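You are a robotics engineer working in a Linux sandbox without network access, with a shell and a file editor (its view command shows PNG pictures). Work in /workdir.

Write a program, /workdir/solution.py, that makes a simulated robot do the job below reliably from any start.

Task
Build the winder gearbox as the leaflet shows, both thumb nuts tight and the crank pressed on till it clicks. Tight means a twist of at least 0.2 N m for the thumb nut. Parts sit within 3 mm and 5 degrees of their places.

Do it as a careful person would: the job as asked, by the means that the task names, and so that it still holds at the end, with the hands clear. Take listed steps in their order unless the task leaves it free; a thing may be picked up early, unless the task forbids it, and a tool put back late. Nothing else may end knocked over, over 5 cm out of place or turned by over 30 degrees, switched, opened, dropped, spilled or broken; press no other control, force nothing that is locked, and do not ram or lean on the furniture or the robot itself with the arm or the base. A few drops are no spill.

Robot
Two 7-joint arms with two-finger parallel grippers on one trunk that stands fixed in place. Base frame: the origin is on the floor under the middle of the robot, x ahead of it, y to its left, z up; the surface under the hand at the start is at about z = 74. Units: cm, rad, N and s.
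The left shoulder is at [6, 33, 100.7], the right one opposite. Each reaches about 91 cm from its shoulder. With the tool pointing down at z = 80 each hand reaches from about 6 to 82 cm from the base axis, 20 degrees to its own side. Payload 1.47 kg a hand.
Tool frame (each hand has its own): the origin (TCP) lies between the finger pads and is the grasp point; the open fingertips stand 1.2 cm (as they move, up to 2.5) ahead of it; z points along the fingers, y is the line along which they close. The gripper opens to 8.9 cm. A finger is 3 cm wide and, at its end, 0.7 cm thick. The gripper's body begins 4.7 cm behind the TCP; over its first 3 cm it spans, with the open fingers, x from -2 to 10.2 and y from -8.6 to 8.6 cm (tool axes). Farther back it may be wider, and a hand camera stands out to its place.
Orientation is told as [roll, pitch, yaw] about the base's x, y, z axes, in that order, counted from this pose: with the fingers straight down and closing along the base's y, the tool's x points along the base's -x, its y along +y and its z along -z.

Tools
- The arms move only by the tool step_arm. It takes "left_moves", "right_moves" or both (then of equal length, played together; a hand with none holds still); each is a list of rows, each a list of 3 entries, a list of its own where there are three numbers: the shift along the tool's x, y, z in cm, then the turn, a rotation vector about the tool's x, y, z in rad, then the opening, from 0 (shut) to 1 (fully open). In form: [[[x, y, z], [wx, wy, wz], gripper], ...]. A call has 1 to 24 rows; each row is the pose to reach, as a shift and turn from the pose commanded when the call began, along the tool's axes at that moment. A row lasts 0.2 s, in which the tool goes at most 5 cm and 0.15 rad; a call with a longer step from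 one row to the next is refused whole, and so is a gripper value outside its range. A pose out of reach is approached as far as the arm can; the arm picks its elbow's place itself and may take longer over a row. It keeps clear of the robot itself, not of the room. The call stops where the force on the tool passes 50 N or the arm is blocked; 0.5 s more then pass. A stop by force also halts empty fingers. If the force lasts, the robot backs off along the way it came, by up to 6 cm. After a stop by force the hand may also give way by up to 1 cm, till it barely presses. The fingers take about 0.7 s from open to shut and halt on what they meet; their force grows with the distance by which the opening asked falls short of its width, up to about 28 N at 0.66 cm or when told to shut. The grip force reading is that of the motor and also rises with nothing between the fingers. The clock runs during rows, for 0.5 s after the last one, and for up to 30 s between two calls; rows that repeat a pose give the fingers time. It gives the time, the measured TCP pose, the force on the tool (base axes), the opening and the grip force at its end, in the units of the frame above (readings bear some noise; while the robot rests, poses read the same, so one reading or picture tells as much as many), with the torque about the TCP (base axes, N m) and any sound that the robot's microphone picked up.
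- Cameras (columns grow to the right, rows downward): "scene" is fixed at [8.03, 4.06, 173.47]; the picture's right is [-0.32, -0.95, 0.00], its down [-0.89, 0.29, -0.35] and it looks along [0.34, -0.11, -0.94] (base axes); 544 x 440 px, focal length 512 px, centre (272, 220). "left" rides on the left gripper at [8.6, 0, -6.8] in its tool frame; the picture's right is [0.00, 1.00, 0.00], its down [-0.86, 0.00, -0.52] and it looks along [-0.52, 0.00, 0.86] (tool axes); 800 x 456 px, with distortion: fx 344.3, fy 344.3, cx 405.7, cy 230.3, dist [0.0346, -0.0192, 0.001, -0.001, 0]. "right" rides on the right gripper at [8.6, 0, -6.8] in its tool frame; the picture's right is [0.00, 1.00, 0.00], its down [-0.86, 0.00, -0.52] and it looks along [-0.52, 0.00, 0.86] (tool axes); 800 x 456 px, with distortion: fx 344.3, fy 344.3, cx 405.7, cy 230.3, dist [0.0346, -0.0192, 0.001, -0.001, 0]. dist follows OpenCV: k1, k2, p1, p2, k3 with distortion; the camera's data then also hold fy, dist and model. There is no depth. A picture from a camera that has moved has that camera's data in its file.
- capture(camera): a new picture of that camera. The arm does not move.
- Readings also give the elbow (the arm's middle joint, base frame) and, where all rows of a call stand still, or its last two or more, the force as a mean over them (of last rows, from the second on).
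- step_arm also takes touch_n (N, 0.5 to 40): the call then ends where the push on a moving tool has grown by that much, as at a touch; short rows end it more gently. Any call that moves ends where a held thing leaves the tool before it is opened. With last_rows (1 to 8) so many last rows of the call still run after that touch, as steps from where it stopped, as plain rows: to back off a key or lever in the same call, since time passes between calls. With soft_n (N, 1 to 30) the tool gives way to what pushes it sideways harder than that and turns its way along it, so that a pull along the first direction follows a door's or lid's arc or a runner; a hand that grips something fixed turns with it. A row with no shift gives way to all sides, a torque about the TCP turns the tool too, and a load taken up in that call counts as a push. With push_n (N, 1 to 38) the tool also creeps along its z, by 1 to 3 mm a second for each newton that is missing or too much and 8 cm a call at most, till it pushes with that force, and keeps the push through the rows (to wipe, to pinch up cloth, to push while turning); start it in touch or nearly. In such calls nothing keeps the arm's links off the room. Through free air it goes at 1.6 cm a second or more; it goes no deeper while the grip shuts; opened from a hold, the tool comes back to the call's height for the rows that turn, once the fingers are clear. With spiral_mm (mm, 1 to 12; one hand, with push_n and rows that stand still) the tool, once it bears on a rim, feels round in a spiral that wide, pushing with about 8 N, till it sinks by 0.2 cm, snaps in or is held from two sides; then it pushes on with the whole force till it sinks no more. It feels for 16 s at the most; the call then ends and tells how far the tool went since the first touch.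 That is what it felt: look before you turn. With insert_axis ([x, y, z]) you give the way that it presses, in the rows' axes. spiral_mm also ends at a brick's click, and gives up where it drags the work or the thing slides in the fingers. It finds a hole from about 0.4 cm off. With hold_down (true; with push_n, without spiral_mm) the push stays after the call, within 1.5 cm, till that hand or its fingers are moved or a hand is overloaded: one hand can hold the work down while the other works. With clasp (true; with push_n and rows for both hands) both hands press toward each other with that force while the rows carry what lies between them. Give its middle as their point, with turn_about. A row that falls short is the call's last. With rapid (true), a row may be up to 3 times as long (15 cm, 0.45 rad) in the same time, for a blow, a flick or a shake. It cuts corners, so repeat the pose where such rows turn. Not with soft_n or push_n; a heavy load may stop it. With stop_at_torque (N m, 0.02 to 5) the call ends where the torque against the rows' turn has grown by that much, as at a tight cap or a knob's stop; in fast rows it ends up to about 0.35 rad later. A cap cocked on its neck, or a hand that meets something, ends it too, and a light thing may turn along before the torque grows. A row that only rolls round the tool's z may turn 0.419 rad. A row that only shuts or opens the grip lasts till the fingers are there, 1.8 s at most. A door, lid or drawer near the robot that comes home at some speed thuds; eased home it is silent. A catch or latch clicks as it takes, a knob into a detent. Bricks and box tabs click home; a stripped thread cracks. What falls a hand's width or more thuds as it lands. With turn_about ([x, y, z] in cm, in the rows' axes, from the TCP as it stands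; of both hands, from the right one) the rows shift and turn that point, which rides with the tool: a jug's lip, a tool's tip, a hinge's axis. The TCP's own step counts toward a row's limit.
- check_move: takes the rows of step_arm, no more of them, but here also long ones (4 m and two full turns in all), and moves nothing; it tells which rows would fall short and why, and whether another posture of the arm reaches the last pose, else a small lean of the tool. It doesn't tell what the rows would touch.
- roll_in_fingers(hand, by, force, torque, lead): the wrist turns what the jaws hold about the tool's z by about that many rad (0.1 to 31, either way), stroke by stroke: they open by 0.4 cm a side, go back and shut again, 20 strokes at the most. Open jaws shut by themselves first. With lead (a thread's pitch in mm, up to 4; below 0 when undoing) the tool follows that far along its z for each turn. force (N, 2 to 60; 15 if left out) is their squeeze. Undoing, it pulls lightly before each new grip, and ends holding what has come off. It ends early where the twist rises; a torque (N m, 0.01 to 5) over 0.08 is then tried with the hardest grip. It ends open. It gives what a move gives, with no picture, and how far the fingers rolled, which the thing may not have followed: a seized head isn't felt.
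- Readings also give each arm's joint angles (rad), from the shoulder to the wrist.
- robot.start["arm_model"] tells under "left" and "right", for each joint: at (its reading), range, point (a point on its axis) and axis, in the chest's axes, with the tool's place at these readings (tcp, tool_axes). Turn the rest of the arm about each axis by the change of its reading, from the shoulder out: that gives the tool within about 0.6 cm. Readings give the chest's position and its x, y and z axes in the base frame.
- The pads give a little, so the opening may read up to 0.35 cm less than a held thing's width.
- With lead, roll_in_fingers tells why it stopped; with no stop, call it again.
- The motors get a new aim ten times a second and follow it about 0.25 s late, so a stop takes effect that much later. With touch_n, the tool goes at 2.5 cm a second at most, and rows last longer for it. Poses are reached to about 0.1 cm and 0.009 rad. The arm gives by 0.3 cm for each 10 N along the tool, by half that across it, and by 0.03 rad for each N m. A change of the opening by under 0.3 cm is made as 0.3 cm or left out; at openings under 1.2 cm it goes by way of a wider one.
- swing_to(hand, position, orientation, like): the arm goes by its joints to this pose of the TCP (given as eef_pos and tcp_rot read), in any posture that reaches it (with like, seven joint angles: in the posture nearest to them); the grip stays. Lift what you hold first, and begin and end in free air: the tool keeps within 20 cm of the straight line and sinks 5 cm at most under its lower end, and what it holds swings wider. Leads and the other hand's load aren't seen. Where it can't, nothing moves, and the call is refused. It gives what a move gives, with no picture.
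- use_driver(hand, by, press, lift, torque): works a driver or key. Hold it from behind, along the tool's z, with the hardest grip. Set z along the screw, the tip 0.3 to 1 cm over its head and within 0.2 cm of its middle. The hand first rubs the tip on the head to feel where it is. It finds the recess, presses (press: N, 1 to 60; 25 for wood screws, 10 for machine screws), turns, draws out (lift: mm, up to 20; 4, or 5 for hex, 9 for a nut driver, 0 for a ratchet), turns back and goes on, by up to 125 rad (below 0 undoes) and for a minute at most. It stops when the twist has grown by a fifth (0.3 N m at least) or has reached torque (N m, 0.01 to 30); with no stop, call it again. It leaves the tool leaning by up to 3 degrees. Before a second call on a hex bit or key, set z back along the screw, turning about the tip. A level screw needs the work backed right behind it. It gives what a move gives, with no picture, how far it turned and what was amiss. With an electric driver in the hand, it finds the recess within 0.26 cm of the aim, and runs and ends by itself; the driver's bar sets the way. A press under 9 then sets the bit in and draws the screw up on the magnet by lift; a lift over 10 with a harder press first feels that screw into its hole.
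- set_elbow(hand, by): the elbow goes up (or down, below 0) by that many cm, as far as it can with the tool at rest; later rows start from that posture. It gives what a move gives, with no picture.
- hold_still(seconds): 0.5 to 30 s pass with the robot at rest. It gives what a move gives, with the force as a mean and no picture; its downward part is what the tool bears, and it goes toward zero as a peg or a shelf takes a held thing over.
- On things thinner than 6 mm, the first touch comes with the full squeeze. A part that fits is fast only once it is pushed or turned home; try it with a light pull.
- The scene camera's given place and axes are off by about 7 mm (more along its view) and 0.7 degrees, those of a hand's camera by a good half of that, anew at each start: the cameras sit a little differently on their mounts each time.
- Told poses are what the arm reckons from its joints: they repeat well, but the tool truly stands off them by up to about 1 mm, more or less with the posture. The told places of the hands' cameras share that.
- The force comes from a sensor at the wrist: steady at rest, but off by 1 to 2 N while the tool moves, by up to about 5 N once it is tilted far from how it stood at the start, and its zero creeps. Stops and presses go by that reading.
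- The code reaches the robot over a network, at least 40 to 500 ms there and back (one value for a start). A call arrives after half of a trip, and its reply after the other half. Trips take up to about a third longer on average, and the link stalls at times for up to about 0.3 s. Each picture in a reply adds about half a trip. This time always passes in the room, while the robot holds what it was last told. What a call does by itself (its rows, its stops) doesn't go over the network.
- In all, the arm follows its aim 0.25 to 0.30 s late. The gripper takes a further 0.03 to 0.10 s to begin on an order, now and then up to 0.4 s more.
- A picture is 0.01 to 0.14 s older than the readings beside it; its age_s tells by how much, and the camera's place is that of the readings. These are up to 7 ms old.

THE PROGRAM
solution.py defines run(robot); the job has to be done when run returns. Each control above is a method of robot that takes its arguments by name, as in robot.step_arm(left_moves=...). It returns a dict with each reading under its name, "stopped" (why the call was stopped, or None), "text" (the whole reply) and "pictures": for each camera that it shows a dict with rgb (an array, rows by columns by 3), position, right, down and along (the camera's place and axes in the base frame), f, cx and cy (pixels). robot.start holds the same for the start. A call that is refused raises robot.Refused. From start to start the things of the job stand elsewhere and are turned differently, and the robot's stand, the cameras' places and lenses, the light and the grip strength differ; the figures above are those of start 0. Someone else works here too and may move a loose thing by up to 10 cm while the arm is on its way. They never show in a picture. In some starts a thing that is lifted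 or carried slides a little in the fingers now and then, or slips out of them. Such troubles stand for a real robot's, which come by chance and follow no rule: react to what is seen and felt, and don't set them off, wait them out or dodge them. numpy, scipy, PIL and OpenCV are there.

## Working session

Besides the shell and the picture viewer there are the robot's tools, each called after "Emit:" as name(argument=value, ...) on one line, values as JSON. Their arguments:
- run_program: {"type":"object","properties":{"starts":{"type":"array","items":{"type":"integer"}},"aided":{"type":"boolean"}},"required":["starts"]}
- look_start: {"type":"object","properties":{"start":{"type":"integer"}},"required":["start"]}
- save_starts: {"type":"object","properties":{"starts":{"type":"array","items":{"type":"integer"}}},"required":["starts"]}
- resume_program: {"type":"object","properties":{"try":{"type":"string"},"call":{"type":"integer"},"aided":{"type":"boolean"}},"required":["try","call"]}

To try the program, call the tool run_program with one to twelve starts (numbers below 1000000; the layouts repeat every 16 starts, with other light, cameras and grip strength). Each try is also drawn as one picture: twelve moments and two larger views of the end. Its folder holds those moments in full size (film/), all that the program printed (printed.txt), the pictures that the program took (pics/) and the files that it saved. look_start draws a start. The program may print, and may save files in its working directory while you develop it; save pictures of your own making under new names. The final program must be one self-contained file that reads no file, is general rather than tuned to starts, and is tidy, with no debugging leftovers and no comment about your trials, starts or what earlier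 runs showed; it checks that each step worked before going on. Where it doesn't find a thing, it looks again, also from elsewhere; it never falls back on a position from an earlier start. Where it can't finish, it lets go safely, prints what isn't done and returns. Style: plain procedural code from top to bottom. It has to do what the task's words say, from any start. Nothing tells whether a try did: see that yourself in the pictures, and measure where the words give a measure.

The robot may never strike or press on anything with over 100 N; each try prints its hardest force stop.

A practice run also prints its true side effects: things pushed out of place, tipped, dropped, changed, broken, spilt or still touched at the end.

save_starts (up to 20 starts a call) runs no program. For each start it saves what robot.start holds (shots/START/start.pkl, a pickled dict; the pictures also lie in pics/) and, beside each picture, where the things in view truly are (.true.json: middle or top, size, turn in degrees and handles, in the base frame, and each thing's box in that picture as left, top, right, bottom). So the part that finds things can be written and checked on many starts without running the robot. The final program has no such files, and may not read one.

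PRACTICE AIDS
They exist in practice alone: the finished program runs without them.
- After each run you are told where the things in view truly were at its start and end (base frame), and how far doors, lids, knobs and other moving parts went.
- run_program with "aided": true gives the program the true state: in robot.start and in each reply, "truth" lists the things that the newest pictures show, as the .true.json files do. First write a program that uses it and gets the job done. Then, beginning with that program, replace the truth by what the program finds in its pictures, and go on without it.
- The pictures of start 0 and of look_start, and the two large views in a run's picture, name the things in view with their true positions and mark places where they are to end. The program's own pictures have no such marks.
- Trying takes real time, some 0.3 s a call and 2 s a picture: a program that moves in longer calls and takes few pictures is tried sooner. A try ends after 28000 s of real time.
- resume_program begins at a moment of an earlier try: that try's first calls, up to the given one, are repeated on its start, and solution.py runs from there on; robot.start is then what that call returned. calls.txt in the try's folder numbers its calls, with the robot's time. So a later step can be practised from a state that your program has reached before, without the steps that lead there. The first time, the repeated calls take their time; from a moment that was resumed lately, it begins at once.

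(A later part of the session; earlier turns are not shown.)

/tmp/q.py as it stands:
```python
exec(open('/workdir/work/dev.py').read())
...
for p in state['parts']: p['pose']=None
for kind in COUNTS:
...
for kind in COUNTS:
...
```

```bash
cd /workdir && cat src/60_fetching.py
```

```text
# ---------------------------------------------------------------------------------------------
# Taking a part, and getting it upright into a hand that can fit it
# ---------------------------------------------------------------------------------------------

# From above: the part's width between the fingers, and the fingertips' height over its underside.
TOP_GRIPS = {"bearing": (2.6, 0.24), "thumb nut": (2.7, 0.3), "spacer": (1.6, 2.0), "spool pinion": (1.4, 3.2),
             "double gear": (0.97, 4.7), "crank gear": (0.97, 4.9), "plate": (4.4, 0.15), "crank": (2.0, 0.5)}
# A part that lies: the point between the fingers, its width there, and whether they close along its axis.
# But for the discs, the first grip of each leaves room for the other hand to take it from above.
SIDE_GRIPS = {"spacer": [((0, 0, 0.2), 1.6, False), ((0, 0, 2.0), 1.6, False), ((0, 0, 3.8), 1.6, False),
                         ((0, 0, 2.0), 4.0, True)],
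              "spool pinion": [((0, 0, 1.1), 2.7, False), ((0, 0, 3.9), 1.4, False)],
              "double gear": [((0, 0, 1.7), 5.15, False)], "crank gear": [((0, 0, 2.95), 5.15, False)],
              "crank": [((4.2, 0, 3.9), 1.46, False), ((0, 0, 0.99), 1.98, True), ((4.2, 0, 2.92), 3.36, True),
                        ((0, 0, 0.3), 2.0, False)],
              "bearing": [((0, 0, 0.4), 2.6, False)], "thumb nut": [((0, 0, 0.6), 2.7, False)], "plate": []}
PLAY, RELEASE, HOVER, MEETING_BACK, CARRY_Z, ABOVE_ALL = 1.3, 0.8, 11.0, 10.0, TABLE_Z + 8.5, 10.4
# What follows a grip and what that detour costs, and the cost of a grip that was tried in vain.
SEQUELS, TRIED = {"fit": 0, "hand over": 0, "put down": 12}, 14


def top_grip(kind, spin, pitch=0.0):
    """The tool's pose in the part's frame: turned by spin about its axis, and pitched about the closing line."""
    width, tips = TOP_GRIPS[kind]
    aside = np.clip(2.6 * pitch, -0.9, 0.9) if kind in DISCS else 0.5 * (kind == "crank")
    dip = (1.5 - abs(aside)) * np.sin(abs(pitch))
    height = tips + 0.5 * dip if kind in GEARS else max(tips, 0.15 + dip)
    return frame(height * UP, tool_axes(spin) @ turn([0, pitch, 0])) @ frame((aside, 0, -fingertip(width)))


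def make_grip(tool_pose, width, point, sequel, lays=(np.eye(3),), sideways=False, spare=0.55):
    """A way to hold a part: the tool's pose, the part's width and its point between the fingers, what may follow
    at best, how the part may be turned when it is set down, and how far above the point the pads still find hold."""
    return {"tool": tool_pose, "width": width, "point": point, "sequel": sequel, "lays": lays, "sideways": sideways,
            "spare": spare, "play": PLAY}


def top_grips(kind, T):
    """Grips along a part's axis. Only a plain one, and on the crank only one turn of it, serves to fit the part."""
    width, tips = TOP_GRIPS[kind]
    spins = (0, np.pi) if kind in ("plate", "crank") else np.arange(24) * np.pi / 12
    spots = (0, 3.5, -3.5, 7, -7) if kind == "plate" else (0,)
    return [make_grip(T @ frame((x, 0, 0)) @ top_grip(kind, spin, pitch), width, (x, 0, tips),
                      "put down" if x or pitch or (spin and kind == "crank") else "fit")
            for x, spin, pitch in itertools.product(spots, spins, (0, 0.15, -0.15, 0.3, -0.3, 0.45, -0.45, 0.6, -0.6, 0.8, -0.8))]


def side_grips(kind, T):
    """Grips on a part that lies or leans. A disc that stands on edge is to be set down aslant, so that it falls flat."""
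    floor, grips = max(apply(T, body_of(kind))[:, 2].min(), TABLE_Z), []
    lays = [turn(0.7 * unit(cross(T[:3, 2], UP))) @ T[:3, :3]] if kind in DISCS else [settled(kind, T)[:3, :3], T[:3, :3]]
    slants = [(0, 0)] + [(way * p, way * a) for p, a in ((0.25, 0), (0.5, 0), (0.5, 0.9), (0.75, 0.9)) for way in (1, -1)]
    for number, (point, width, endwise) in enumerate(SIDE_GRIPS[kind]):
        middle, spare = apply(T, point), 0.5 * endwise
        for (pitch, aside), half_turns in itertools.product(slants, (0, 1)):
            axes = tool_axes(heading(T[:3, 2]) + np.pi * (half_turns + endwise / 2)) @ turn([0, pitch, 0])
            depth = (middle[2] - floor - 0.2 - (1.5 - abs(aside)) * abs(np.sin(pitch))) / np.cos(pitch)
            sequel = "put down" if number or aside or kind in DISCS or axes[:, 2] @ T[:3, 2] < -0.1 else "hand over"
            grips += [make_grip(frame(middle, axes) @ frame((aside, 0, d - fingertip(width))),
                                width, point, sequel, lays, True, spare)
                      for d in (min(depth, 1.1), 0.36 - spare) if depth > 0.35 - spare]
    return grips


def tipping_grips(kind, T):
    """Grips on a disc that lies upside down, from which it can be stood on edge."""
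    width = TOP_GRIPS[kind][0]
    tools = [backed(frame(T[:3, 3], tool_axes(k * np.pi / 12) @ turn([0, -0.45, 0])), fingertip(width) - 0.45) for k in range(24)]
    return [make_grip(pose, width, (0, 0, 0), "put down", [turn(1.45 * pose[:3, 1]) @ T[:3, :3]], spare=0) for pose in tools]


def tight_grips(T, grips):
    """Variants for a part that lies close to other things: off its middle, shallower, and with less play."""
    variants = []
    for grip, aside, higher in itertools.product(grips, (0, 0.5, -0.5, 0.95, -0.95), (0, 0.2)):
        pose = shifted(grip["tool"], aside * level(heading(grip["tool"][:3, 0])) + higher * UP)
        x, _, z = apply(inverse(pose), apply(T, grip["point"]) + grip["spare"] * UP)
        if abs(x) < 1.2 and fingertip(grip["width"]) - z > 0.28:
            variants.append(dict(grip, tool=pose, play=0.6, sequel="put down"))
    return variants


def fouls_part(kind, T, grip):
    """Whether the fingers would meet the part anywhere but where they are to hold it."""
    points = apply(inverse(grip["tool"]) @ T, filling_of(kind))
    return min(gap_to_gripper(points, grip["width"] + more) for more in (0.4, grip["play"])) < 0.15


def reachable(room, hand, goals, widths, margin, back=HOVER):
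    """Which goals the hand can go to along its fingers, and for those the posture at the beginning of that way."""
    good = np.ones(len(goals), bool)
    for width, by in [(w, 0) for w in widths] + [(widths[-1], back * k / 3) for k in (1, 2, 3)]:
        good[good] = tools_clear(room, goals[good] @ frame((0, 0, -by)), gripper_points(width), margin, 0.05)
    postures = np.zeros((len(goals), 7))
    if good.any():
        low, found = pick_postures(room, hand, goals[good])
        good[good], low = found, low[found]
    if good.any():
        postures[good], reached = follow(hand, low, goals[good] @ frame((0, 0, -back)))
        good[good] = reached & (arm_clearance(room, hand, postures[good]) > 1.0)
    return good, postures


def fitting_poses(hand, kind, place):
    """The tool's poses with a part, held from above, in its place (base frame), and postures above them."""
    spins = {"crank": [0.0], "thumb nut": np.arange(12) * np.pi / 6}.get(kind, [0.0, np.pi])
    goals = np.array([state["base by"][hand] @ frame(place) @ top_grip(kind, spin) for spin in spins])
    room = {0: np.maximum(state["tall"], state["clutter"])}
    good, postures = reachable(room, hand, goals, [OPEN / 2], 0.5, ABOVE_ALL - place[2])
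    if kind == "thumb nut":
        good = np.all([np.roll(good, k) for k in range(6)], 0) & (SIDE[hand] * postures[:, 6] > -0.35)
    return goals[good], postures[good]


def grip_options(part, fitters, ignored=()):
    """The grips that are in reach and clear of all but the ignored parts, each with its hand and posture, the best first.
    Grips like those already tried in vain come late."""
    kind, T, options = part["kind"], part["pose"], {}
    grips = (top_grips if T[2, 2] > 0.45 else tipping_grips if kind in DISCS and T[2, 2] < -0.9 else side_grips)(kind, T)
    if kind in GEARS and 0.45 < T[2, 2] < 0.95:
        grips += side_grips(kind, T)
    grips = [grip for grip in grips if grip["tool"][2, 2] < -0.55]
    for doubt, (clutter, margin, tight) in enumerate([(True, 1.25, False), (True, 0.5, False), (False, 0.5, False),
                                                      (False, 0.25, False), (True, 0.25, True), (False, 0.25, True)]):
        if any(option["detour"] < (TRIED if tight else 1) for option in options.values()):
            break
        room, choices = room_without(part, *ignored, clutter=clutter), tight_grips(T, grips) if tight else grips
        for hand, width in itertools.product(HANDS, {choice["width"] for choice in choices}):
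            numbers = np.array([k for k, choice in enumerate(choices) if choice["width"] == width])
            good, postures = reachable(room, hand, np.array([choices[k]["tool"] for k in numbers]),
                                       [width, width + choices[0]["play"]], margin)
            for k, posture in zip(numbers[good], postures[good]):
                if choices[k]["sideways"] and fouls_part(kind, T, choices[k]):
                    continue
                goal, sequel, point = choices[k]["tool"], choices[k]["sequel"], apply(T, choices[k]["point"])
                if (OTHER[hand] if sequel == "hand over" else hand) not in fitters:
                    sequel = "put down"
                detour = SEQUELS[sequel] + sum(TRIED + 2 * (other == hand) for other, place, closing in part["tried"]
                                               if np.linalg.norm(place - point) < 1 and abs(closing @ goal[:3, 1]) > 0.9)
                tips = goal[:3, 3] + fingertip(width) * goal[:3, 2]
                cost = (detour + 2.0 * doubt + 5 * np.arccos(min(1, -goal[2, 2])) + 0.5 * abs(abs(posture[6]) - 1.5)
                        + 3 * (tips - point)[2] * (choices[k]["sideways"] or tight) + abs((tips - point) @ goal[:3, 0]) * tight
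                        + 0.25 * np.abs(posture - joints(hand)).max() + 0.04 * np.linalg.norm(goal[:3, 3] - shoulder(hand)))
                options.setdefault((hand, k, tight),
                                   dict(choices[k], hand=hand, posture=posture, sequel=sequel, cost=cost, detour=detour))
    return sorted(options.values(), key=lambda option: option["cost"])


def carried_along(kind, grip, old, new):
    """The tool's pose for a grip that was planned on a part at pose old, with the part at pose new."""
    if grip["sideways"]:
        change = turn(UP * wrap(heading(new[:3, 2]) - heading(old[:3, 2])))
    elif kind in ("plate", "crank"):
        change = new[:3, :3] @ old[:3, :3].T
    else:
        change = turn_between(old[:3, 2], new[:3, 2])
    was, is_now = apply(old, grip["point"]), apply(new, grip["point"])
    return shifted(turned(grip["tool"], change, was), is_now - was)


def check_place(part, views):
    """Makes sure that a loose part is where it was, and measures its pose anew."""
    kind = part["kind"]
    T, share = refine(views, kind, part["pose"], 0.4)
    found = share > 0.5 and refine(views[-1:], kind, T, 0.05)[1] > 0.45
    if not found:
        deny(part)
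    review(views[-1])
    if not found:
        raise Trouble(f"the {kind} is not where it was")
    part["pose"] = T


def grasp(hand, part, T, grip, sure):
    """Shuts the fingers on a part at pose T and notes how it sits in them."""
    kind, width = part["kind"], grip["width"]
    set_fingers(hand, 0)
    found = opening(hand)
    if not -0.45 < found - width < 0.25:
        set_fingers(hand, min(OPEN, max(found, width) + grip["play"]))
        raise Trouble(f"the fingers met {found:.1f} cm where the {kind} has {width:.1f}")
    pose = inverse(mean_pose([state["aim"][hand], tool(hand)])) @ T
    point, endwise = apply(pose, grip["point"]), abs(pose[1, 2]) > 0.7
    pose = turned(pose, turn_between(pose[:3, 2], unit(pose[:3, 2] * ([0, 1, 0] if endwise else [1, 0, 1]))), point)
    if kind == "plate":
        pose = turned(pose, turn_between(pose[:3, 0], unit(pose[:3, 0] * [1, 0, 1])), point)
    state["held"][hand] = dict(grip, part=part, pose=shifted(pose, [0, -point[1], 0]), width=found, sure=sure, tries=0)
    part.update(pose=None, tried=[], retries=0)


def lift_clear(hand):
    """Raises what the hand holds above all that may stand on the table."""
    lowest = apply(state["aim"][hand], load_of(hand))[:, 2].min()
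    if lowest < CARRY_Z:
        rise(hand, CARRY_Z - lowest)


def lower(hand, z, pace=0.12, force=4):
    """Goes straight down to a height of the TCP, or till it touches. Returns how far it is still above."""
    glide(hand, shifted(state["aim"][hand], UP * (z - state["aim"][hand][2, 3])), pace, touch_n=force)
    return tool(hand)[2, 3] - z


def skim_table(hand, gap):
    """Feels for the table, and leaves the fingertips no more than a gap above it."""
    z = state["aim"][hand][2, 3]
    lower(hand, z - 0.7, 0.07, 2.5)
    rise(hand, min(z, tool(hand)[2, 3] + gap) - state["aim"][hand][2, 3])


def close_in(hand, goal, kind):
    """Goes the last bit of the way to a grip, and eases off a touch at its very end."""
    if glide(hand, goal, 0.22, touch_n=3.5):
        if np.linalg.norm((tool(hand) - goal)[:3, 3]) > 0.35:
            raise Trouble(f"the fingers met something at the {kind}")
        glide(hand, backed(state["aim"][hand], 0.12))


def let_go(hand, T, by=PLAY):
    held = state["held"].pop(hand)
    held["part"]["pose"] = T
    set_fingers(hand, min(OPEN, opening(hand) + by))
    return held["part"]


def pick_up(part, grip):
    kind, planned, hand = part["kind"], part["pose"], grip["hand"]
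    part["tried"].append((hand, apply(planned, grip["point"]), grip["tool"][:3, 1]))
    park(OTHER[hand])
    set_fingers(hand, grip["width"] + grip["play"])
    travel(hand, backed(grip["tool"], HOVER), grip["posture"])
    views = [look(hand)]
    check_place(part, views)
    near = min(fingertip(grip["width"]) - apply(inverse(grip["tool"]) @ planned, body_of(kind))[:, 2].min() + 1.5, HOVER - 2)
    if glide(hand, backed(carried_along(kind, grip, planned, part["pose"]), near)):
        raise Trouble(f"the hand was stopped above the {kind}")
    views.append(look(hand))
    check_place(part, views)
    T = part["pose"]
    goal = carried_along(kind, grip, planned, T)
    glide(hand, backed(goal, near - 1.0))
    close_in(hand, goal, kind)
    if kind == "bearing" and T[2, 2] > 0.99 and T[2, 3] < TABLE_Z + 0.1:
        skim_table(hand, 0.3 if grip["sequel"] == "fit" else 0.15)
    grasp(hand, part, T, grip, rests_flat(kind, T) and not grip["sideways"])
    if kind in ("thumb nut", "crank") and on_base(T[:3, 3]) and glide(hand, shifted(state["aim"][hand], UP), 0.08, touch_n=6):
        let_go(hand, T)
        raise Trouble(f"the {kind} sits fast")
    lift_clear(hand)


def fit_in_view(view, kind, T, doubt, reaches, pivot, blockers=()):
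    """Fits a part with the doubts along the tool's axes."""
    return fit_part([view], kind, T, doubt, reaches, view["tool"][:3, :3], pivot, blockers)


def see_held(hand, view):
    """Measures how the part sits in the fingers: as it was taken, unless the picture clearly shows otherwise.
    Tells whether the picture shows it well enough."""
    held = state["held"][hand]
    kind, guess = held["part"]["kind"], view["tool"] @ held["pose"]
    pivot = apply(guess, held["point"])
    spin = 0.1 if kind in TEETH or kind == "crank" else 0.002
    twists = (spin, 0.03) if held["sideways"] else (0.002, spin)
    T, share = fit_in_view(view, kind, guess, (0.2, 0.1, 0.003, twists[0], 0.001, twists[1]), (5, 3, 2), pivot)
    loose = (0.5, 0.1, 0.5, twists[0], 0.15, twists[1])
    slid, fits = fit_in_view(view, kind, guess, loose, (14, 9, 5, 3, 2), pivot)
    rolls = (0, 0.3, -0.3, 0.6, -0.6) if kind == "crank" else (0,)
    for down, pitch, rolled in itertools.product((0, 0.4, 0.9), (0, 0.15, -0.15, 0.35, -0.35), rolls):
        if max(share, fits) < 0.7:
            start = shifted(turned(guess, turn(view["tool"][:3, 1] * pitch) @ turn(guess[:3, 2] * rolled), pivot), -down * UP)
            slid, fits = max((slid, fits), fit_in_view(view, kind, start, loose, (7, 4, 2, 2), pivot), key=lambda fit: fit[1])
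    shift = apply(slid @ inverse(T), pivot) - pivot
    moved = np.linalg.norm(shift) > 0.3 or angle_between(slid[:3, 2], T[:3, 2]) > 0.06
    likely = fits > 0.7 and shift[2] < 0.22 and (moved or not held["sure"])
    if fits > share + (-0.03 if likely else 0.12):
        T, share = slid, fits
    if share < 0.4:
        held["sure"] = False
    else:
        held["pose"] = inverse(view["tool"]) @ T
    return share >= 0.4


def goal_for(hand, target, nominal):
    """The tool's pose that puts the held part at the target, with the tool turned much as in nominal."""
    held = state["held"][hand]
    axes = turn_between(nominal[:3, :3] @ held["pose"][:3, 2], target[:3, 2]) @ nominal[:3, :3]
    if held["part"]["kind"] in ("plate", "crank"):
        off = np.arcsin(cross(axes @ held["pose"][:3, 0], target[:3, 0]) @ target[:3, 2])
        axes = turn(target[:3, 2] * off * np.sign(axes @ held["pose"][:3, 0] @ target[:3, 0])) @ axes
    return frame(target[:3, 3] - axes @ held["pose"][:3, 3], axes)


def near_edge(points):
    """By how much points are too near the table's front edge for a part to fall there."""
    return np.maximum(state["front"] + 14 - points[..., 0], 0)


def free_spots(room, radius):
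    """Places on the bare table with so much space around them, those first that are handy and well away from its edge."""
    free = (state["bare"] & (room[0] == 0)).astype(np.uint8)
    space = cv2.distanceTransform(free, cv2.DIST_L2, 5)[::12, ::12] * MAP_CELL
    spots, spare = GROUND[::12, ::12][space > radius], space[space > radius] - radius
    return spots[np.argsort(np.linalg.norm(spots - [50, 0, TABLE_Z], axis=1) + 4 * near_edge(spots) - 3 * np.minimum(spare, 3))]


def places_to_put(room, hand, fitters):
    """Free places for the held part, as (the detour that taking it from there would mean, its pose, the tool's pose
    and the posture before it)."""
    held, offers = state["held"][hand], []
    for axes in held["lays"]:
        body = body_of(held["part"]["kind"]) @ axes.T
        middle = np.append((body.min(0) + body.max(0))[:2] / 2, body[:, 2].min())
        fingers = apply(frame(-middle, axes) @ inverse(held["pose"]), gripper_points(held["width"]))
        middle[2] += min(0.0, fingers[:, 2].min() - 0.12)
        rests = np.array([frame(axes=turn(UP * spin)) @ frame(-middle, axes) for spin in np.arange(12) * np.pi / 6])
        for spot in free_spots(room, min(np.linalg.norm((body - middle)[:, :2], axis=1).max() + 2.0, 6.0))[:60]:
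            targets = frame(spot) @ rests
            goals = targets @ inverse(held["pose"])
            good, postures = reachable(room, hand, goals, [held["width"] + PLAY], 0.5)
            good &= tools_clear(room, goals, load_of(hand), 1.0, -0.1)
            if good.any():
                k = np.argmin(np.abs(postures - joints(hand)).max(1) + 99 * ~good)
                options = grip_options(dict(held["part"], pose=settled(held["part"]["kind"], targets[k])), fitters)
                offers.append((options[0]["detour"] if options else 99, targets[k], goals[k], postures[k]))
                if offers[-1][0] == 0 or not fitters or len(offers) == 12:
                    return offers
    return offers


def put_down(hand, fitters):
    """Sets the held part on a free place from which it can be taken better."""
    park(OTHER[hand])
    held, room = state["held"][hand], room_without()
    part, kind = held["part"], held["part"]["kind"]
    offers = places_to_put({0: np.maximum(room[0], state["covered"])}, hand, fitters) or places_to_put(room, hand, fitters)
    if not offers:
        raise Trouble(f"there is no free place for the {kind}")
    _, target, goal, posture = min(offers, key=lambda offer: offer[0])
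    travel(hand, backed(goal, HOVER), posture)
    glide(hand, shifted(goal, 3 * UP))
    see_held(hand, look(hand))
    goal = goal_for(hand, target, goal)
    glide(hand, shifted(goal, 2 * UP))
    lower(hand, goal[2, 3] + 0.5, 0.3, 3)
    lower(hand, goal[2, 3] - 0.8, 0.07, 2)
    resting = settled(kind, target)
    let_go(hand, resting)
    if angle_between(resting[:3, 2], target[:3, 2]) > 0.3:
        lose(part, target[:3, 3])
    glide(hand, backed(state["aim"][hand], 2.5), 0.6)
    glide(hand, backed(state["aim"][hand], HOVER - 2.5))


def against_table(tools, points):
    """At which tool poses the hand's camera sees these points with the bare table behind them."""
    eyes = tools[:, :3] @ CAMERA
    return state["bare"][cells(eyes + (points - eyes) * (TABLE_Z - eyes[:, 2:]) / np.minimum((points - eyes)[:, 2:], -1e-3))]


def meetings(giver):
    """Ways in which the other hand can take the held part along its axis, as (the giver's pose and posture,
    the taker's pose and its posture before it), the best first."""
    held, taker = state["held"][giver], OTHER[giver]
    kind = held["part"]["kind"]
    width, room, found = TOP_GRIPS[kind][0], room_without(), []
    grips = []
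    for spin in [0.0] if kind == "crank" else heading(held["pose"][1, :2]) + np.pi / 2 + np.arange(4) * np.pi / 2:
        for grip in [backed(top_grip(kind, spin), by) for by in (0, 0.2, 0.4, 0.6)]:
            if min(gap_to_gripper(apply(held["pose"] @ backed(grip, by), gripper_points(width + wide)), held["width"] + more)
                   for by in (0, 1.5) for wide, more in ((PLAY, 0), (0, RELEASE))) > 0.15:
                grips.append(grip)
                break
    along = -held["pose"][:3, 2]
    middle, across = unit(UP + along), unit(along - UP)
    inner = np.array([middle, across, cross(middle, across)])
    poses = []
    for way, tip in [(w, t) for w in (0, 0.5, -0.5) for t in (0, 0.3, -0.3)]:
        side = level(SIDE[giver] * np.pi / 2 + way)
        outer = turn(tip * cross(UP, side)) @ np.array([-UP, side, cross(-UP, side)]).T
        poses += [frame((state["front"] + x, y, z), outer @ inner) for x in (11, 16, 22) for y in (-10, 0, 10) for z in (85, 89, 94)]
    poses = np.array(poses)
    poses = poses[tools_clear(room, poses, np.vstack([gripper_points(held["width"] + PLAY), load_of(giver)]), 1.5, 2.0)]
    postures, good = pick_postures(room, giver, poses)
    if good.any():
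        retreats, reached = follow(giver, postures[good], poses[good] @ frame((0, 0, -MEETING_BACK)))
        good[good] = reached & (arm_clearance(room, giver, retreats) > 1.0)
    poses, postures = poses[good], postures[good]
    for grip in grips:
        goals = poses @ held["pose"] @ grip
        good, before = reachable(room, taker, goals, [width + PLAY], 1.5, MEETING_BACK)
        good &= arm_clearance(room, taker, before, postures) > 0.5
        middles = (poses @ held["pose"])[:, :3] @ np.append(inner_points(kind).mean(0), 1)
        plain = np.sum([against_table(tools, middles) for tools in (poses, goals @ frame((0, 0, -4)))], 0)
        for k in np.flatnonzero(good):
            cost = (0.25 * poses[k, 2, 3] + np.abs(postures[k, 4:]).sum() / 3 + np.abs(before[k, 4:]).sum() / 3
                    + 3 * (heights_at(room, poses[k, :3, 3], 3.0) > 0) - 2 * plain[k] + 0.5 * near_edge(poses[k, :3, 3]))
            found.append((cost, poses[k], postures[k], goals[k], before[k]))
    return [meeting[1:] for meeting in sorted(found, key=lambda meeting: meeting[0])]


def hand_over(giver, fitters):
    """Gives a part that is held sideways to the other hand, which takes it along its axis."""
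    held, taker = state["held"][giver], OTHER[giver]
    part, kind = held["part"], held["part"]["kind"]
    width, tips = TOP_GRIPS[kind]
    see_held(giver, look(giver))
    options = meetings(giver)
    for pose, posture, goal, before in options[(held["tries"] - 1) * len(options) // 3:][:8]:
        if plan_route(room_without(), taker, state["parked"][taker], before, gripper_points(width + PLAY), posture):
            break
    else:
        raise Trouble(f"the hands cannot meet over the {kind}")
    grip = make_grip(goal, width, tips * UP, "fit" if taker in fitters else "put down")
    planned = pose @ held["pose"]
    park(taker)
    set_fingers(taker, width + PLAY)
    travel(giver, pose, posture)
    see_held(giver, look(giver))
    T = pose @ held["pose"]
    goal = carried_along(kind, grip, planned, T)
    travel(taker, backed(goal, MEETING_BACK), before)
    glide(taker, backed(goal, height_of(kind) - tips + 1.5))
    fingers = [(pose, box_corners(gripper_boxes(held["width"])[:11]))]
    T, share = fit_in_view(look(taker), kind, T, (0.3, 0.3, 0.1, 0.02, 0.02, 0.1 if kind in TEETH else 0.03),
                           (8, 4, 2, 2), apply(T, grip["point"]), fingers)
    if share < 0.4:
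        raise Trouble(f"the {taker} camera does not find the {kind} in the other hand")
    goal = carried_along(kind, grip, planned, T)
    glide(taker, backed(goal, height_of(kind) - tips + 0.6))
    close_in(taker, goal, kind)
    grasp(taker, part, T, grip, False)
    let_go(giver, None, RELEASE)
    glide(giver, backed(state["aim"][giver], MEETING_BACK), 1.0)
    park(giver)


def hindrances(part):
    """Offers to set aside the loose parts that keep the fingers from a part, each with its distance from it."""
    middle = middle_of(part["kind"], part["pose"])
    gaps = [(np.linalg.norm(apply(other["pose"], body_of(kind)) - middle, axis=1).min(), other)
            for kind in COUNTS for other in loose_parts(kind) if other is not part]
    gaps = [(gap, other) for gap, other in gaps if gap < 8]
    if not gaps or not grip_options(part, HANDS, [other for _, other in gaps]):
        return []
    return [(gap, other, dict(grip, sequel="put down")) for gap, other in gaps for grip in grip_options(other, HANDS)[:1]]


def take_one(kind, fitters):
    """Picks up a loose part of this kind: one that has strayed onto the base, else the handiest. If none is to be had,
    it picks up a part that is in the way."""
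    offers = []
    for part in sorted(loose_parts(kind), key=lambda p: np.linalg.norm(p["pose"][:3, 3] - state["base"][:3, 3])):
        offers += [(grip["detour"] - 30 * on_base(middle_of(kind, part["pose"])), part, grip)
                   for grip in grip_options(part, fitters)[:1]]
        if offers and offers[-1][0] <= 0:
            break
    offers = offers or [offer for part in loose_parts(kind) for offer in hindrances(part)]
    if not offers:
        for part in loose_parts(kind):
            deny(part)
        raise Trouble(f"no {kind} is to be had")
    pick_up(*min(offers, key=lambda offer: offer[0])[1:])


def fetch(kind, fitters):
    """Gets a part of this kind upright into one of the hands that can fit it, and returns that hand."""
    for _ in range(5):
        if not state["held"]:
            search(kind)
            take_one(kind, fitters)
        (hand, held), = state["held"].items()
        held["tries"] += 1
        if held["sequel"] == "fit" and held["tries"] <= 3:
            return hand
        if held["sequel"] == "hand over" and held["tries"] <= 2:
            hand_over(hand, fitters)
        else:
            put_down(hand, fitters)
    raise Trouble(f"the {kind} could not be got upright into a hand")
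```

```bash
cd /workdir && cat src/70_fitting.py; cat work/wrap.py work/e9.py
```

```text
# ---------------------------------------------------------------------------------------------
# Fitting the parts
# ---------------------------------------------------------------------------------------------

SHAFTS = (SEAT_PITCH, 0.0, -SEAT_PITCH)
SHAFT_TOPS = (7.45, 7.45, 9.3)
# The leaflet's steps: the part, its place (along the base and up), and the height at which it first meets others.
STEPS = ([("bearing", x, 1.5, BLOCK_TOP) for x in SHAFTS] + [(gear, x, 1.4, 2.6) for gear, x in zip(GEARS, SHAFTS)]
         + [("spacer", side * STUD_PITCH, BLOCK_TOP, STUD_TOP) for side in (1, -1)] + [("plate", 0.0, 6.0, STUD_TOP)]
         + [("bearing", x, 6.4, top) for x, top in zip(SHAFTS, SHAFT_TOPS)]
         + [("thumb nut", side * STUD_PITCH, 6.9, STUD_TOP) for side in (1, -1)] + [("crank", -SEAT_PITCH, 8.0, 9.3)])
# How far below its place a part is aimed, the slack in that, and the twist by which it is worked in.
WORKING_IN = {"gear": (0.3, 0.68, 0.15), "spacer": (0.3, 0.55, 0), "plate": (0.3, 0.5, 0.012), "crank": (0.1, 0.55, 0)}
# Where a fitted part is felt: its height there, the opening of the fingers, and the force that presses it home.
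TOPS = {"bearing": (0.8, 1.45, 5), "plate": (0.9, 2.6, 5), "thumb nut": (1.2, 1.2, 0), "crank": (1.98, 0, 0),
        **{gear: (height_of(gear), 0, 0) for gear in GEARS}}
NUT_TORQUE, LEAST_TORQUE, NUT_LEAD = 0.3, 0.25, 1.25


def move_base(change):
    state["base"] = change @ state["base"]
    for hand in HANDS:
        state["base by"][hand] = change @ state["base by"][hand]
    for part in state["parts"]:
        if part["placed"]:
            part["pose"] = change @ part["pose"]


def base_in_view(hand, view, guess):
    """Fits the base from a guess at its pose and notes where it stands. Tells whether it was found."""
    old = state["base by"][hand]
    blockers = [(guess @ inverse(old) @ p["pose"], BULK[p["kind"]]) for p in state["parts"] if p["placed"]]
    if hand in state["held"]:
        blockers.append((view["tool"] @ state["held"][hand]["pose"], BULK[state["held"][hand]["part"]["kind"]]))
    T, share, count = fit_pose([view], "base", guess, (0.2, 0.2, 0, 0, 0, 0.01), (10, 5, 2, 2), blockers=blockers)
    if share > 0.55 and count > 40:
        move_base(T @ inverse(old))
    return share > 0.55 and count > 40


def find_base(hand):
    """Looks for the base from elsewhere; it stands loose and may have slid."""
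    for distance in (18, 24):
        for view in look_around(hand, apply(state["base"], [0, DOT_SIDE, BLOCK_TOP]), 2, distance, 6.0):
            if any(base_in_view(hand, view, guess) for guess in [state["base by"][hand]] + base_guesses(view)):
                return
    raise Trouble("the base is not to be seen")


def bring_beside(hand, place):
    """Carries the held part to where the camera sees both it and the base. Returns the tool's rough pose at the place."""
    kind = state["held"][hand]["part"]["kind"]
    goals, postures = fitting_poses(hand, kind, place)
    if len(goals) == 0:
        state["held"][hand]["sequel"] = "put down"
        raise Trouble(f"the {hand} hand does not reach the place of the {kind}")
    cameras = (inverse(state["base"]) @ goals @ CAMERA)[:, 0]
    k = np.argmin(np.abs(cameras) + 0.1 * np.abs(postures - joints(hand)).max(1))
    above = shifted(goal_for(hand, state["base by"][hand] @ frame(place), goals[k]), UP * (ABOVE_ALL - place[2]))
    beside = shifted(above, -state["base"][:3, 1] * (10.5 if kind == "plate" else 7.0))
    park(OTHER[hand])
    travel(hand, beside, follow(hand, follow(hand, postures[k], above)[0], beside)[0][0])
    return goals[k]


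def bring_over(hand, place, entry):
    """Carries the held part to just above the height at which it enters, lined up by a picture.
    Returns the tool's pose with the part in its place."""
    for looked_around in (False, True):
        rough = bring_beside(hand, place)
        view = look(hand)
        if not see_held(hand, view):
            raise Trouble(f"the {state['held'][hand]['part']['kind']} does not sit in the fingers as it should")
        if base_in_view(hand, view, state["base by"][hand]) or looked_around:
            break
        find_base(hand)
    goal = goal_for(hand, state["base by"][hand] @ frame(place), rough)
    glide(hand, shifted(goal, UP * (ABOVE_ALL - place[2])))
    lower(hand, goal[2, 3] + entry - place[2] + 0.35, 0.45)
    return goal


def held_axis(hand):
    return apply(state["aim"][hand], state["held"][hand]["pose"][:3, 3] if hand in state["held"] else np.zeros(3))


def wiggle(hand, radius, twist, force):
    """Presses down lightly while the hand goes twice round a small circle and twists to and fro."""
    start, axis = state["aim"][hand], held_axis(hand)
    sizes = np.minimum(np.minimum(np.arange(1, 25) / 4, np.arange(23, -1, -1) / 2), 1)
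    play(hand, [shifted(turned(start, turn(UP * twist * size * np.sin(0.4 * k)), axis), radius * size * level(0.62 * k))
                for k, size in enumerate(sizes)], push_n=force)


def work_in(hand, z, slack, twist):
    """Lowers the held part till the TCP is within slack of height z, and works it in where it meets a rim."""
    for radius, force in ((0.14, 3), (0.24, 3), (0.34, 4), (0.15, 6), (None, 7)):
        if lower(hand, z, force=force) < slack:
            return
        if radius:
            wiggle(hand, radius, twist, force + 0.5)
            if tool(hand)[2, 3] - z < slack:
                return
    raise Trouble(f"the {state['held'][hand]['part']['kind']} does not go in")


def hop_in(hand, z, slack):
    """Lowers the held part at its aim and then at places round it, lifting it in between, till the TCP gets within
    slack of height z. A shaft that stands loose would follow a part that slides on it."""
    aim = state["aim"][hand]
    rings = [radius * level(2 * np.pi * k / count) for radius, count in ((0.16, 6), (0.32, 10)) for k in range(count)]
    for by in [0 * UP] + rings:
        if by.any():
            rise(hand, 0.2)
            glide(hand, shifted(aim, by + UP * (state["aim"][hand] - aim)[2, 3]))
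        if lower(hand, z, force=2.5) < slack:
            return
    raise Trouble(f"the {state['held'][hand]['part']['kind']} does not go in")


def start_nut(hand, z):
    """Sets the held nut on its stud and gives it the first turn. One that slides down to height z is the wrong way up."""
    if lower(hand, z, 0.06, 2.5) > 0.2:
        wiggle(hand, 0.1, 0, 3)
    if tool(hand)[2, 3] - z < 0.2:
        held, over = state["held"][hand], frame((0, 0, 1.2), turn([np.pi, 0, 0]))
        held.update(pose=held["pose"] @ over, lays=[over[:3, :3]], sequel="put down")
        raise Trouble("the thumb nut does not take the thread this way up")
    start, axis = state["aim"][hand], held_axis(hand)
    play(hand, [turned(start, turn(-UP * 0.108 * k), axis) for k in range(1, 25)], push_n=4)


def insert(hand, kind, place, entry):
    """Sets the held part into its place and lets go of it."""
    z = bring_over(hand, place, entry)[2, 3]
    state["heard"] = ""
    if kind == "bearing":
        hop_in(hand, z + 0.3, 0.35)
    elif kind == "thumb nut":
        start_nut(hand, z)
    else:
        deeper, slack, twist = WORKING_IN.get(kind, WORKING_IN["gear"])
        work_in(hand, z - deeper, slack, twist)
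    return let_go(hand, state["base"] @ frame(place + UP * max(tool(hand)[2, 3] - z, 0)))


def go_over(hand, x, z):
    """Stands the tool upright and takes it, at its height, over a point of the base. Returns that point's height."""
    point = apply(state["base by"][hand], (x, 0, z))
    glide(hand, frame(np.append(point[:2], state["aim"][hand][2, 3]), tool_axes(yaw_and_lean(state["aim"][hand][:3, :3])[0])))
    return point[2]


def feel_top(hand, x, top, width, force=0):
    """Sets the fingertips, so far apart, on a fitted part and presses it home if it stands high.
    Returns how much higher it is than it should be."""
    rise(hand, max(0.0, TABLE_Z + top + 1.2 + fingertip(width) - state["aim"][hand][2, 3]))
    set_fingers(hand, width)
    z = go_over(hand, x, top + fingertip(width))
    lower(hand, z + 0.7, 0.45)
    lower(hand, z - 0.7, force=3)
    for radius in (0.15, 0.3, 0.45):
        if force and tool(hand)[2, 3] - z > 0.12:
            wiggle(hand, radius, 0, force)
    return tool(hand)[2, 3] - z


def roll(hand):
    """Turns the nut between the fingers, stroke by stroke. Returns the twist at which that ended, if one ended it.
    The elbow sinks where the wrist comes to its stop; then the open fingers turn back and it is raised again."""
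    elbow = reading(hand, "elbow")[2]
    call("roll_in_fingers", hand, state["aim"][hand], hand=hand, by=31, force=15, torque=NUT_TORQUE, lead=NUT_LEAD)
    slipped = re.search(r"slip, at about (\d+\.\d+) N m", state["now"]["text"])
    twist = NUT_TORQUE if "rose to the torque" in state["now"]["text"] else float(slipped[1]) if slipped else 0.0
    state["aim"][hand], state["asked"][hand] = tool(hand), opening(hand)
    if reading(hand, "elbow")[2] < elbow - 6:
        glide(hand, state["aim"][hand] @ frame(axes=turn([0, 0, -2.2])))
        raise_elbow(hand, elbow - reading(hand, "elbow")[2])
        state["aim"][hand] = tool(hand)
    return twist


def tighten(hand, part, x):
    """Runs a nut down its stud. Tells whether it took enough twist."""
    width, tips = TOP_GRIPS["thumb nut"]
    set_fingers(hand, width + PLAY)
    lower(hand, go_over(hand, x, part["pose"][2, 3] - TABLE_Z + 0.2 + tips + fingertip(width)), 0.3)
    twists = [roll(hand)]
    while max(twists) < NUT_TORQUE and len(twists) < 4:
        twists.append(roll(hand))
    return max(twists) >= LEAST_TORQUE


def clicked():
    return "snap" in state["heard"] or "click" in state["heard"]


def finish(hand, part, place):
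    """Presses or turns home a part that has been set into its place, and feels whether it is at its height."""
    kind, x, z = part["kind"], place[0], place[2]
    home = kind != "thumb nut" or tighten(hand, part, x)
    off = 0.0 if kind == "spacer" else feel_top(hand, x, z + TOPS[kind][0], *TOPS[kind][1:])
    if kind == "crank":
        for force in (30, 38):
            if not clicked() and abs(off) < 0.6:
                rest(hand, 14, push_n=force)
                rest(hand, 10, push_n=1.5)
        home, off = clicked(), 0.0 if clicked() else off
    low, high = (-0.5, 0.3) if kind in GEARS else (-0.3, 0.2)
    part["placed"] = bool(home and low < off < high)
    part["pose"] = state["base"] @ frame(place + UP * max(off, 0) * (not part["placed"]))
    if not part["placed"]:
        raise Trouble(f"the {kind} is not home, and {off:.1f} cm off its height")


# ---------------------------------------------------------------------------------------------
# The job
# ---------------------------------------------------------------------------------------------

def draw_back():
    """Takes each hand up and out of whatever it is in, an empty one first."""
    for hand in sorted(HANDS, key=lambda h: h in state["held"]):
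        for _ in range(2):
            try:
                close = tool(hand)[2, 3] < TABLE_Z + ABOVE_ALL or np.linalg.norm((tool("left") - tool("right"))[:3, 3]) < 12
                if hand not in state["held"] and close and tool(hand)[2, 2] > -0.98:
                    glide(hand, backed(state["aim"][hand], 7), 1.0)
                lowest = apply(state["aim"][hand], np.vstack([gripper_points(opening(hand)), load_of(hand)]))[:, 2].min()
                if lowest < TABLE_Z + ABOVE_ALL - 0.3:
                    rise(hand, TABLE_Z + ABOVE_ALL - lowest)
                break
            except Trouble as trouble:
                print(f"While drawing back: {trouble}.")


def attempt(action, times):
    """Runs an action till it works; after the last failure its trouble is passed on."""
    for left in reversed(range(times)):
        try:
            return action()
        except Trouble as trouble:
            print(f"Trouble: {trouble}.")
            if left == 0:
                raise
        finally:
            draw_back()


def install(kind, x, z, entry):
    """One of the leaflet's steps. A part that is in its place but not home is worked at again before it is taken out."""
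    place = np.array([x, 0.0, z])
    fitters = [hand for hand in HANDS if len(fitting_poses(hand, kind, place)[0])]
    if not fitters:
        raise Trouble(f"no hand reaches the place of the {kind}")
    if kind in TOPS and not state["held"]:
        search(kind)
        for part in loose_parts(kind):
            T = inverse(state["base"]) @ part["pose"]
            if part["retries"] < 2 and np.linalg.norm(T[:3, 3] - place) < 0.7 and abs(T[2, 2]) > 0.95:
                hand = fitters[part["retries"] % len(fitters)]
                goals, postures = fitting_poses(hand, kind, place)
                part["retries"] += 1
                park(OTHER[hand])
                travel(hand, backed(goals[0], ABOVE_ALL - z), postures[0])
                return finish(hand, part, place)
    hand = fetch(kind, fitters)
    finish(hand, insert(hand, kind, place, entry), place)


def withdraw(hand):
    if hand in state["held"]:
        put_down(hand, [])
    park(hand)


def run(robot):
    begin(robot)
    left = list(STEPS)
    try:
        attempt(survey, 3)
        while left:
            attempt(lambda: install(*left[0]), 12)
            left.pop(0)
    except Trouble:
        print("Not fitted: " + ", ".join(step[0] for step in left) + ".")
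    else:
        print("The gearbox is built: both thumb nuts are tight and the crank has clicked.")
    for hand in HANDS:
        try:
            attempt(lambda: withdraw(hand), 3)
        except Trouble:
            print(f"The {hand} hand could not be cleared.")
# ---- development wrapper: logs, pictures, checkpoints ----
import pickle, time as _time, traceback
np.set_printoptions(precision=3, suppress=True, linewidth=220)
LOG = open('log.txt', 'w'); CALLS = [0]; VIEWS = [0]
def note(*a):
    print(*a, file=LOG, flush=True)
class Spy:
    def __init__(s, robot): s.r = robot; s.Refused = robot.Refused; s.start = robot.start
    def __getattr__(s, name):
        def f(**kw):
            CALLS[0] += 1
            try: r = getattr(s.r, name)(**kw)
            except s.r.Refused as e:
                CALLS[0] -= 1; note('  %s REFUSED %s' % (name, e), {k: np.round(v, 3) if k != 'hand' else v for k, v in kw.items()} if name == 'swing_to' else ''); raise
            if name == 'capture':
                s.pic = r['pictures'][kw['camera']]; return r
            h = kw.get('hand') or ('left' if 'left_moves' in kw else 'right')
            g = {k: v for k, v in kw.items() if k not in ('left_moves', 'right_moves', 'hand', 'position', 'orientation', 'like')}
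            extra = ' | '.join(l for l in r['text'].split('\n') if l.strip() and not l.startswith(('left', 'right', 'chest', 'time', 'stopped')))
            if name == 'check_move': note('  check', r['text']); return r
            note('  #%d %.0fs %s %s' % (CALLS[0], r['time'], name[:4], h[0]), r[h + '_eef_pos'], r[h + '_tcp_rot'], 'F', r[h + '_wrist_force'], 'Mz', r[h + '_moment'][2], 'w', r[h + '_grip_width'], g or '', (r['stopped'] or '').split('; the commanded')[0], extra[:260], 'q', np.array(r[h + '_joint angles']))
            return r
        return f
_look = look
def look(hand):
    v = _look(hand); VIEWS[0] += 1; v['id'] = VIEWS[0]
    p = dict(state['robot'].pic); p['rgb'] = cv2.imencode('.png', p['rgb'])[1]
    pickle.dump((hand, p, state['correction'][hand], state['balance'][hand], v['tool'], v['width']), open('v%03d.pkl' % VIEWS[0], 'wb'))
    note('  view', VIEWS[0], hand)
    return v
def rel(T): return (T[:3, 3], T[:3, 2], round(float(heading(T[:3, 0])), 3))
def spy_on(name, before=None, after=None):
    f = globals()[name]
    def g(*a, **k):
        b = before(*a, **k) if before else None
        r = f(*a, **k)
        if after: after(b, r, *a, **k)
        return r
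    globals()[name] = g
spy_on('fit_in_view', None, lambda b, r, view, kind, T, *a, **k: note('     fit', kind, round(r[1], 2), *rel(inverse(view['tool']) @ r[0])))
spy_on('see_held', lambda h, v: note('   held was', *rel(state['held'][h]['pose']), 'tool-aim', (v['tool'] - state['aim'][h])[:3, 3]), lambda b, r, h, v: note('   held now', *rel(state['held'][h]['pose'])))
spy_on('move_base', lambda c: note('   base moves', (c @ state['base'] - state['base'])[:2, 3], round(rotvec_of(c[:3, :3])[2], 4)))
spy_on('pick_up', lambda p, g: note('PICK', p['kind'], *rel(p['pose']), g['hand'], g['sequel'], g['point'], round(g['cost'], 1), np.round(yaw_and_lean(g['tool'][:3, :3])[0], 2), yaw_and_lean(g['tool'][:3, :3])[1]))
spy_on('check_place', None, lambda b, r, p, v: note('   at', *rel(p['pose'])))
spy_on('bring_over', lambda h, p, e: note('FIT', state['held'][h]['part']['kind'], p, h), lambda b, r, *a: note('   goal', r[:3, 3]))
spy_on('feel_top', None, lambda b, r, *a, **k: note('   TOP off', round(r, 3)))
spy_on('put_down', lambda *a: note('PUT DOWN')); spy_on('hand_over', lambda *a: note('HAND OVER'))
spy_on('candidates', None, lambda b, r, v, k, c, s: note('   candidates', k, [x.get('id') for x in v], [(round(float(a), 2), *middle_of(k, T).round(1).tolist(), round(float(T[2, 2]), 2)) for a, T in r[:max(3, c + 1)]]))
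spy_on('search', lambda k: lost_parts() and note('SEARCH', [p['kind'] for p in lost_parts()]))
def checkpoint(name):
    pickle.dump(({k: v for k, v in state.items() if k not in ('robot', 'now')}, CALLS[0], VIEWS[0]), open('ck_%s.pkl' % name, 'wb'))
    note('CHECKPOINT', name, 'call', CALLS[0])
def restore(robot, path):
    s, CALLS[0], VIEWS[0] = pickle.load(open(path, 'rb')); state.update(s); state.update(robot=robot, now=robot.start); state.setdefault('denied', []); state.setdefault('covered', np.zeros(MAP_SIZE, np.float32)); state.setdefault('front', MAP_X[state['table']].min()-0.1); [(p.setdefault('tried', []), p.setdefault('retries', 0)) for p in state['parts']]
def tell_parts():
    for p in state['parts']:
        T = p['pose']
        note('   ', p['kind'], None if T is None else (apply(T, (body_of(p['kind']).min(0) + body_of(p['kind']).max(0)) / 2), round(np.degrees(np.arccos(min(1, T[2, 2]))))))
RESUME=None; LAST=15
_run, _install, _begin, _survey, ALL = run, install, begin, survey, list(STEPS)
SEEN=set()
def install(*step):
    k=ALL.index(step)
    if k not in SEEN: SEEN.add(k); checkpoint(str(k))
    return _install(*step)
def survey():
    if not RESUME: _survey(); tell_parts()
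def begin(robot):
    if RESUME: restore(robot,'/workdir/runs/%s/ck_%d.pkl'%RESUME); state.setdefault('heard','')
    else: _begin(robot)
_print=print
def print(*a,**k):
    if k: return _print(*a,**k)
    note('>>',*a)
    if not a[0].startswith('Trouble'): _print(*a)
def run(robot):
    STEPS[:]=ALL[RESUME[1] if RESUME else 0:LAST]
    try: _run(Spy(robot)); checkpoint('end'); note('CPU',_time.process_time())
    except Exception: note(traceback.format_exc()); _print('CRASH')
```

```bash
cd /workdir && cp -r src work/src_053 && cat work/dev.py work/t30.py work/t32.py work/t34.py /tmp/q.py
```

```text
import glob,pickle,json,time
for _f in sorted(glob.glob('/workdir/src/*.py')): exec(compile(open(_f).read(),_f,'exec'),globals())
np.set_printoptions(precision=3,suppress=True,linewidth=200)
def corr(c): return frame(c[:3],turn(c[3:]))
def pkl_view(f,hand,c):
    d=pickle.load(open(f,'rb')); l=d['last']
    tool=frame(l[hand+'_eef_pos'],Rotation.from_euler('xyz',l[hand+'_tcp_rot']).as_matrix()@FINGERS_DOWN)
    return make_view(d['pic'],corr(c),1,tool,l[hand+'_grip_width'])
def overlay(view,items,size=260,zoom=3,centre=None,blockers=()):
    hid=hidden_mask(view,blockers); ms=[match_outline(view,k,T,hid,2)+[T] for k,T in items]
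    if centre is None: 
        k,T=items[0]; centre=project(view,apply(T,np.vstack(PIECES[k]).mean(0) if k in PIECES else np.zeros(3)))
    o=np.array(centre)-size/2
    M=np.array([[zoom,0,-o[0]*zoom],[0,zoom,-o[1]*zoom]])
    im=cv2.warpAffine((view['rgb'][:,:,::-1]**0.8*255).astype(np.uint8),M,(int(size*zoom),int(size*zoom)),flags=cv2.INTER_CUBIC)
    for pts,n,e,f,T in ms:
        px=project(view,apply(T,pts)); ok=f&(np.abs(((px-e)*n).sum(1))<1)
        for p,k in zip(px,ok): cv2.circle(im,tuple(((p-o)*zoom*8).astype(int)),6,(0,255,0) if k else (255,0,255),-1,cv2.LINE_AA,3)
    return im
def grid(ims,cols,name='/workdir/work/m.png'):
    ims=list(ims)
    while len(ims)%cols: ims.append(ims[0]*0)
    cv2.imwrite(name,np.vstack([np.hstack(ims[k:k+cols]) for k in range(0,len(ims),cols)]))
def survey_views(d):
    return {h:[make_view(p,np.eye(4),1,T,w) for hh,p,T,w in pickle.load(open(d+'/survey.pkl','rb')) if hh==h] for h in HANDS}
NAMES={'ball bearing':'bearing','spacer tube':'spacer','bearing plate':'plate'}
def truth(n):
    out=[]
    for f in glob.glob(f'/workdir/shots/{n%16}/pics/*.true.json'):
        d=json.load(open(f))
        for t in (d if isinstance(d,list) else d['things']):
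            k=NAMES.get(t['name'],t['name'])
            if 'centre' in t and not any(k==o[0] and np.linalg.norm(o[1]-t['centre'])<0.3 for o in out): out.append((k,np.array(t['centre']),t.get('tilt'),t.get('yaw')))
    return out
def box_centre(k,T):
    P=np.vstack(BULK[k]); return apply(T,(P.min(0)+P.max(0))/2)
def load_view(d,k,C=None,B=None):
    hand,p,c,b,T,w=pickle.load(open(f'{d}/v{k:03d}.pkl','rb')); p['rgb']=cv2.imdecode(p['rgb'],1)
    v=make_view(p,c if C is None else C[hand],b if B is None else B[hand],T,w); v['hand']=hand; v['id']=k; return v
def load_ck(d,name):
    s,calls,nv=pickle.load(open(f'{d}/ck_{name}.pkl','rb')); state.update(s); state['covered']=s.get('covered',np.zeros(MAP_SIZE,np.float32)); state['front']=MAP_X[state['table']].min()-0.1; state['bare']&=state['table']; return nv
def all_views(d):
    n=load_ck(d,'survey'); return [load_view(d,k,state['correction'],state['balance']) for k in range(1,n+1)]
exec(open('/workdir/work/dev.py').read())
def pic_view(run,k,width=0):
    f=glob.glob(f'/workdir/runs/{run}/pics/{k:03d}_*.png')[0]; hand=f.split('_')[-1][:-4]
    p=json.load(open(f[:-4]+'.json')); p['rgb']=cv2.imread(f)[:,:,::-1]
    told=make_view(p,np.eye(4),1,None,0)['told']
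    v=make_view(p,state['correction'][hand],state['balance'][hand],told@inverse(mean_pose(state['mounts'][hand])),width); v['id']=k; v['hand']=hand
    return v
exec(open('/workdir/work/dev.py').read())
import re
runs={n%16:f'/workdir/runs/049_start{n}' for n in range(427,439)}
runs.update({n%16:f'/workdir/runs/042_start{n}' for n in (423,424,425,426)})
if __name__=='__main__':
  ims=[]
  for L in range(16):
    load_ck(runs[L],'12'); front=MAP_X[state['table']].min()
    log=open(runs[L]+'/log.txt').read()
    print(L,'base',state['base'][:2,3].round(1),'front',front,'wall',state['wall'],'spots',free_spots(3.4)[:3,:2].tolist(), [m for m in re.findall(r'HAND OVER.*?swin \w \[([^\]]*)\].*?swin \w \[([^\]]*)\]',log,re.S)][:3])
    im=np.zeros(MAP_SIZE+(3,),np.uint8); im[state['table']]=60; im[state['bare']]=(40,110,40); im[state['clutter']>0]=(0,120,200); im[state['tall']>0]=(200,200,200)
    load_ck(runs[L],'0')
    for p in state['parts']: im[footprint(apply(p['pose'],body_of(p['kind'])))>0]=(255,0,255)
    im[footprint(apply(state['base'],SOLE))>0]=(255,128,0)
    im=cv2.resize(im[::-1,::-1],(336,264),interpolation=cv2.INTER_AREA); cv2.putText(im,str(L),(2,14),0,0.5,(0,255,255)); ims.append(im)
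  grid(ims,4)
exec(open('/workdir/work/t32.py').read().split("if __name__")[0])
import os,multiprocessing as mp
def job(L):
    out=[]
    for kind,ck in (('crank','14'),('spacer','6'),('spool pinion','3'),('double gear','4'),('crank gear','5')):
        load_ck(runs[L],ck if os.path.exists(runs[L]+'/ck_'+ck+'.pkl') else '12'); state['now']={h+'_joint angles':state['parked'][h] for h in HANDS}
        part=loose_parts(kind)[0]; 
        if kind!='crank':
            spot=free_spots(5)[0]; R=turn(UP*L)@resting_slants(kind)[-1]; part['pose']=settled(kind,frame(spot,R))
        place=[np.array([x,0,z]) for k,x,z,_ in STEPS if k==kind][0]
        fitters=[h for h in HANDS if len(fitting_poses(h,kind,place)[0])]
        o=grip_options(part,fitters); g=o[0]; hand=g['hand']
        state['held'][hand]=dict(g,part=part,pose=inverse(g['tool'])@part['pose'],tries=1); part['pose']=None
        if g['sequel']=='hand over':
            m=meetings(hand); 
            out.append((kind[:8],hand[0],len(m),[( (x[0][:3,3]-[state['front'],0,0]).round().astype(int).tolist()) for x in m[:1]]))
        else:
            of=places_to_put(hand,fitters); b=min(of,key=lambda o:o[0])
            out.append((kind[:8],hand[0],'put',b[0],(b[1][:2,3]-[state['front'],0]).round().tolist()))
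    load_ck(runs[L],'12')
    return L,round(state['front']),out,(free_spots(3.4)[0,:2]-[state['front'],0]).round().tolist()
if __name__=='__main__':
    with mp.Pool(2) as p:
        for r in p.imap(job,range(7,16)): print(*r)
exec(open('/workdir/work/dev.py').read())
import resource
mem('import')
d='/workdir/runs/053_start475'; n=load_ck(d,'0'); 
vs=[load_view(d,k,state['correction'],state['balance']) for k in range(1,17)]; mem('views')
map_room(vs); mem('room')
for p in state['parts']: p['pose']=None
for kind in COUNTS:
    candidates(vs,kind,COUNTS[kind],False); mem(kind)
for kind in COUNTS:
    candidates(vs,kind,COUNTS[kind],True); mem(kind+' strays')
print({k:(np.asarray(m).nbytes>>10,np.asarray(m).dtype) for k,m in vs[0]['maps'].items()})
```

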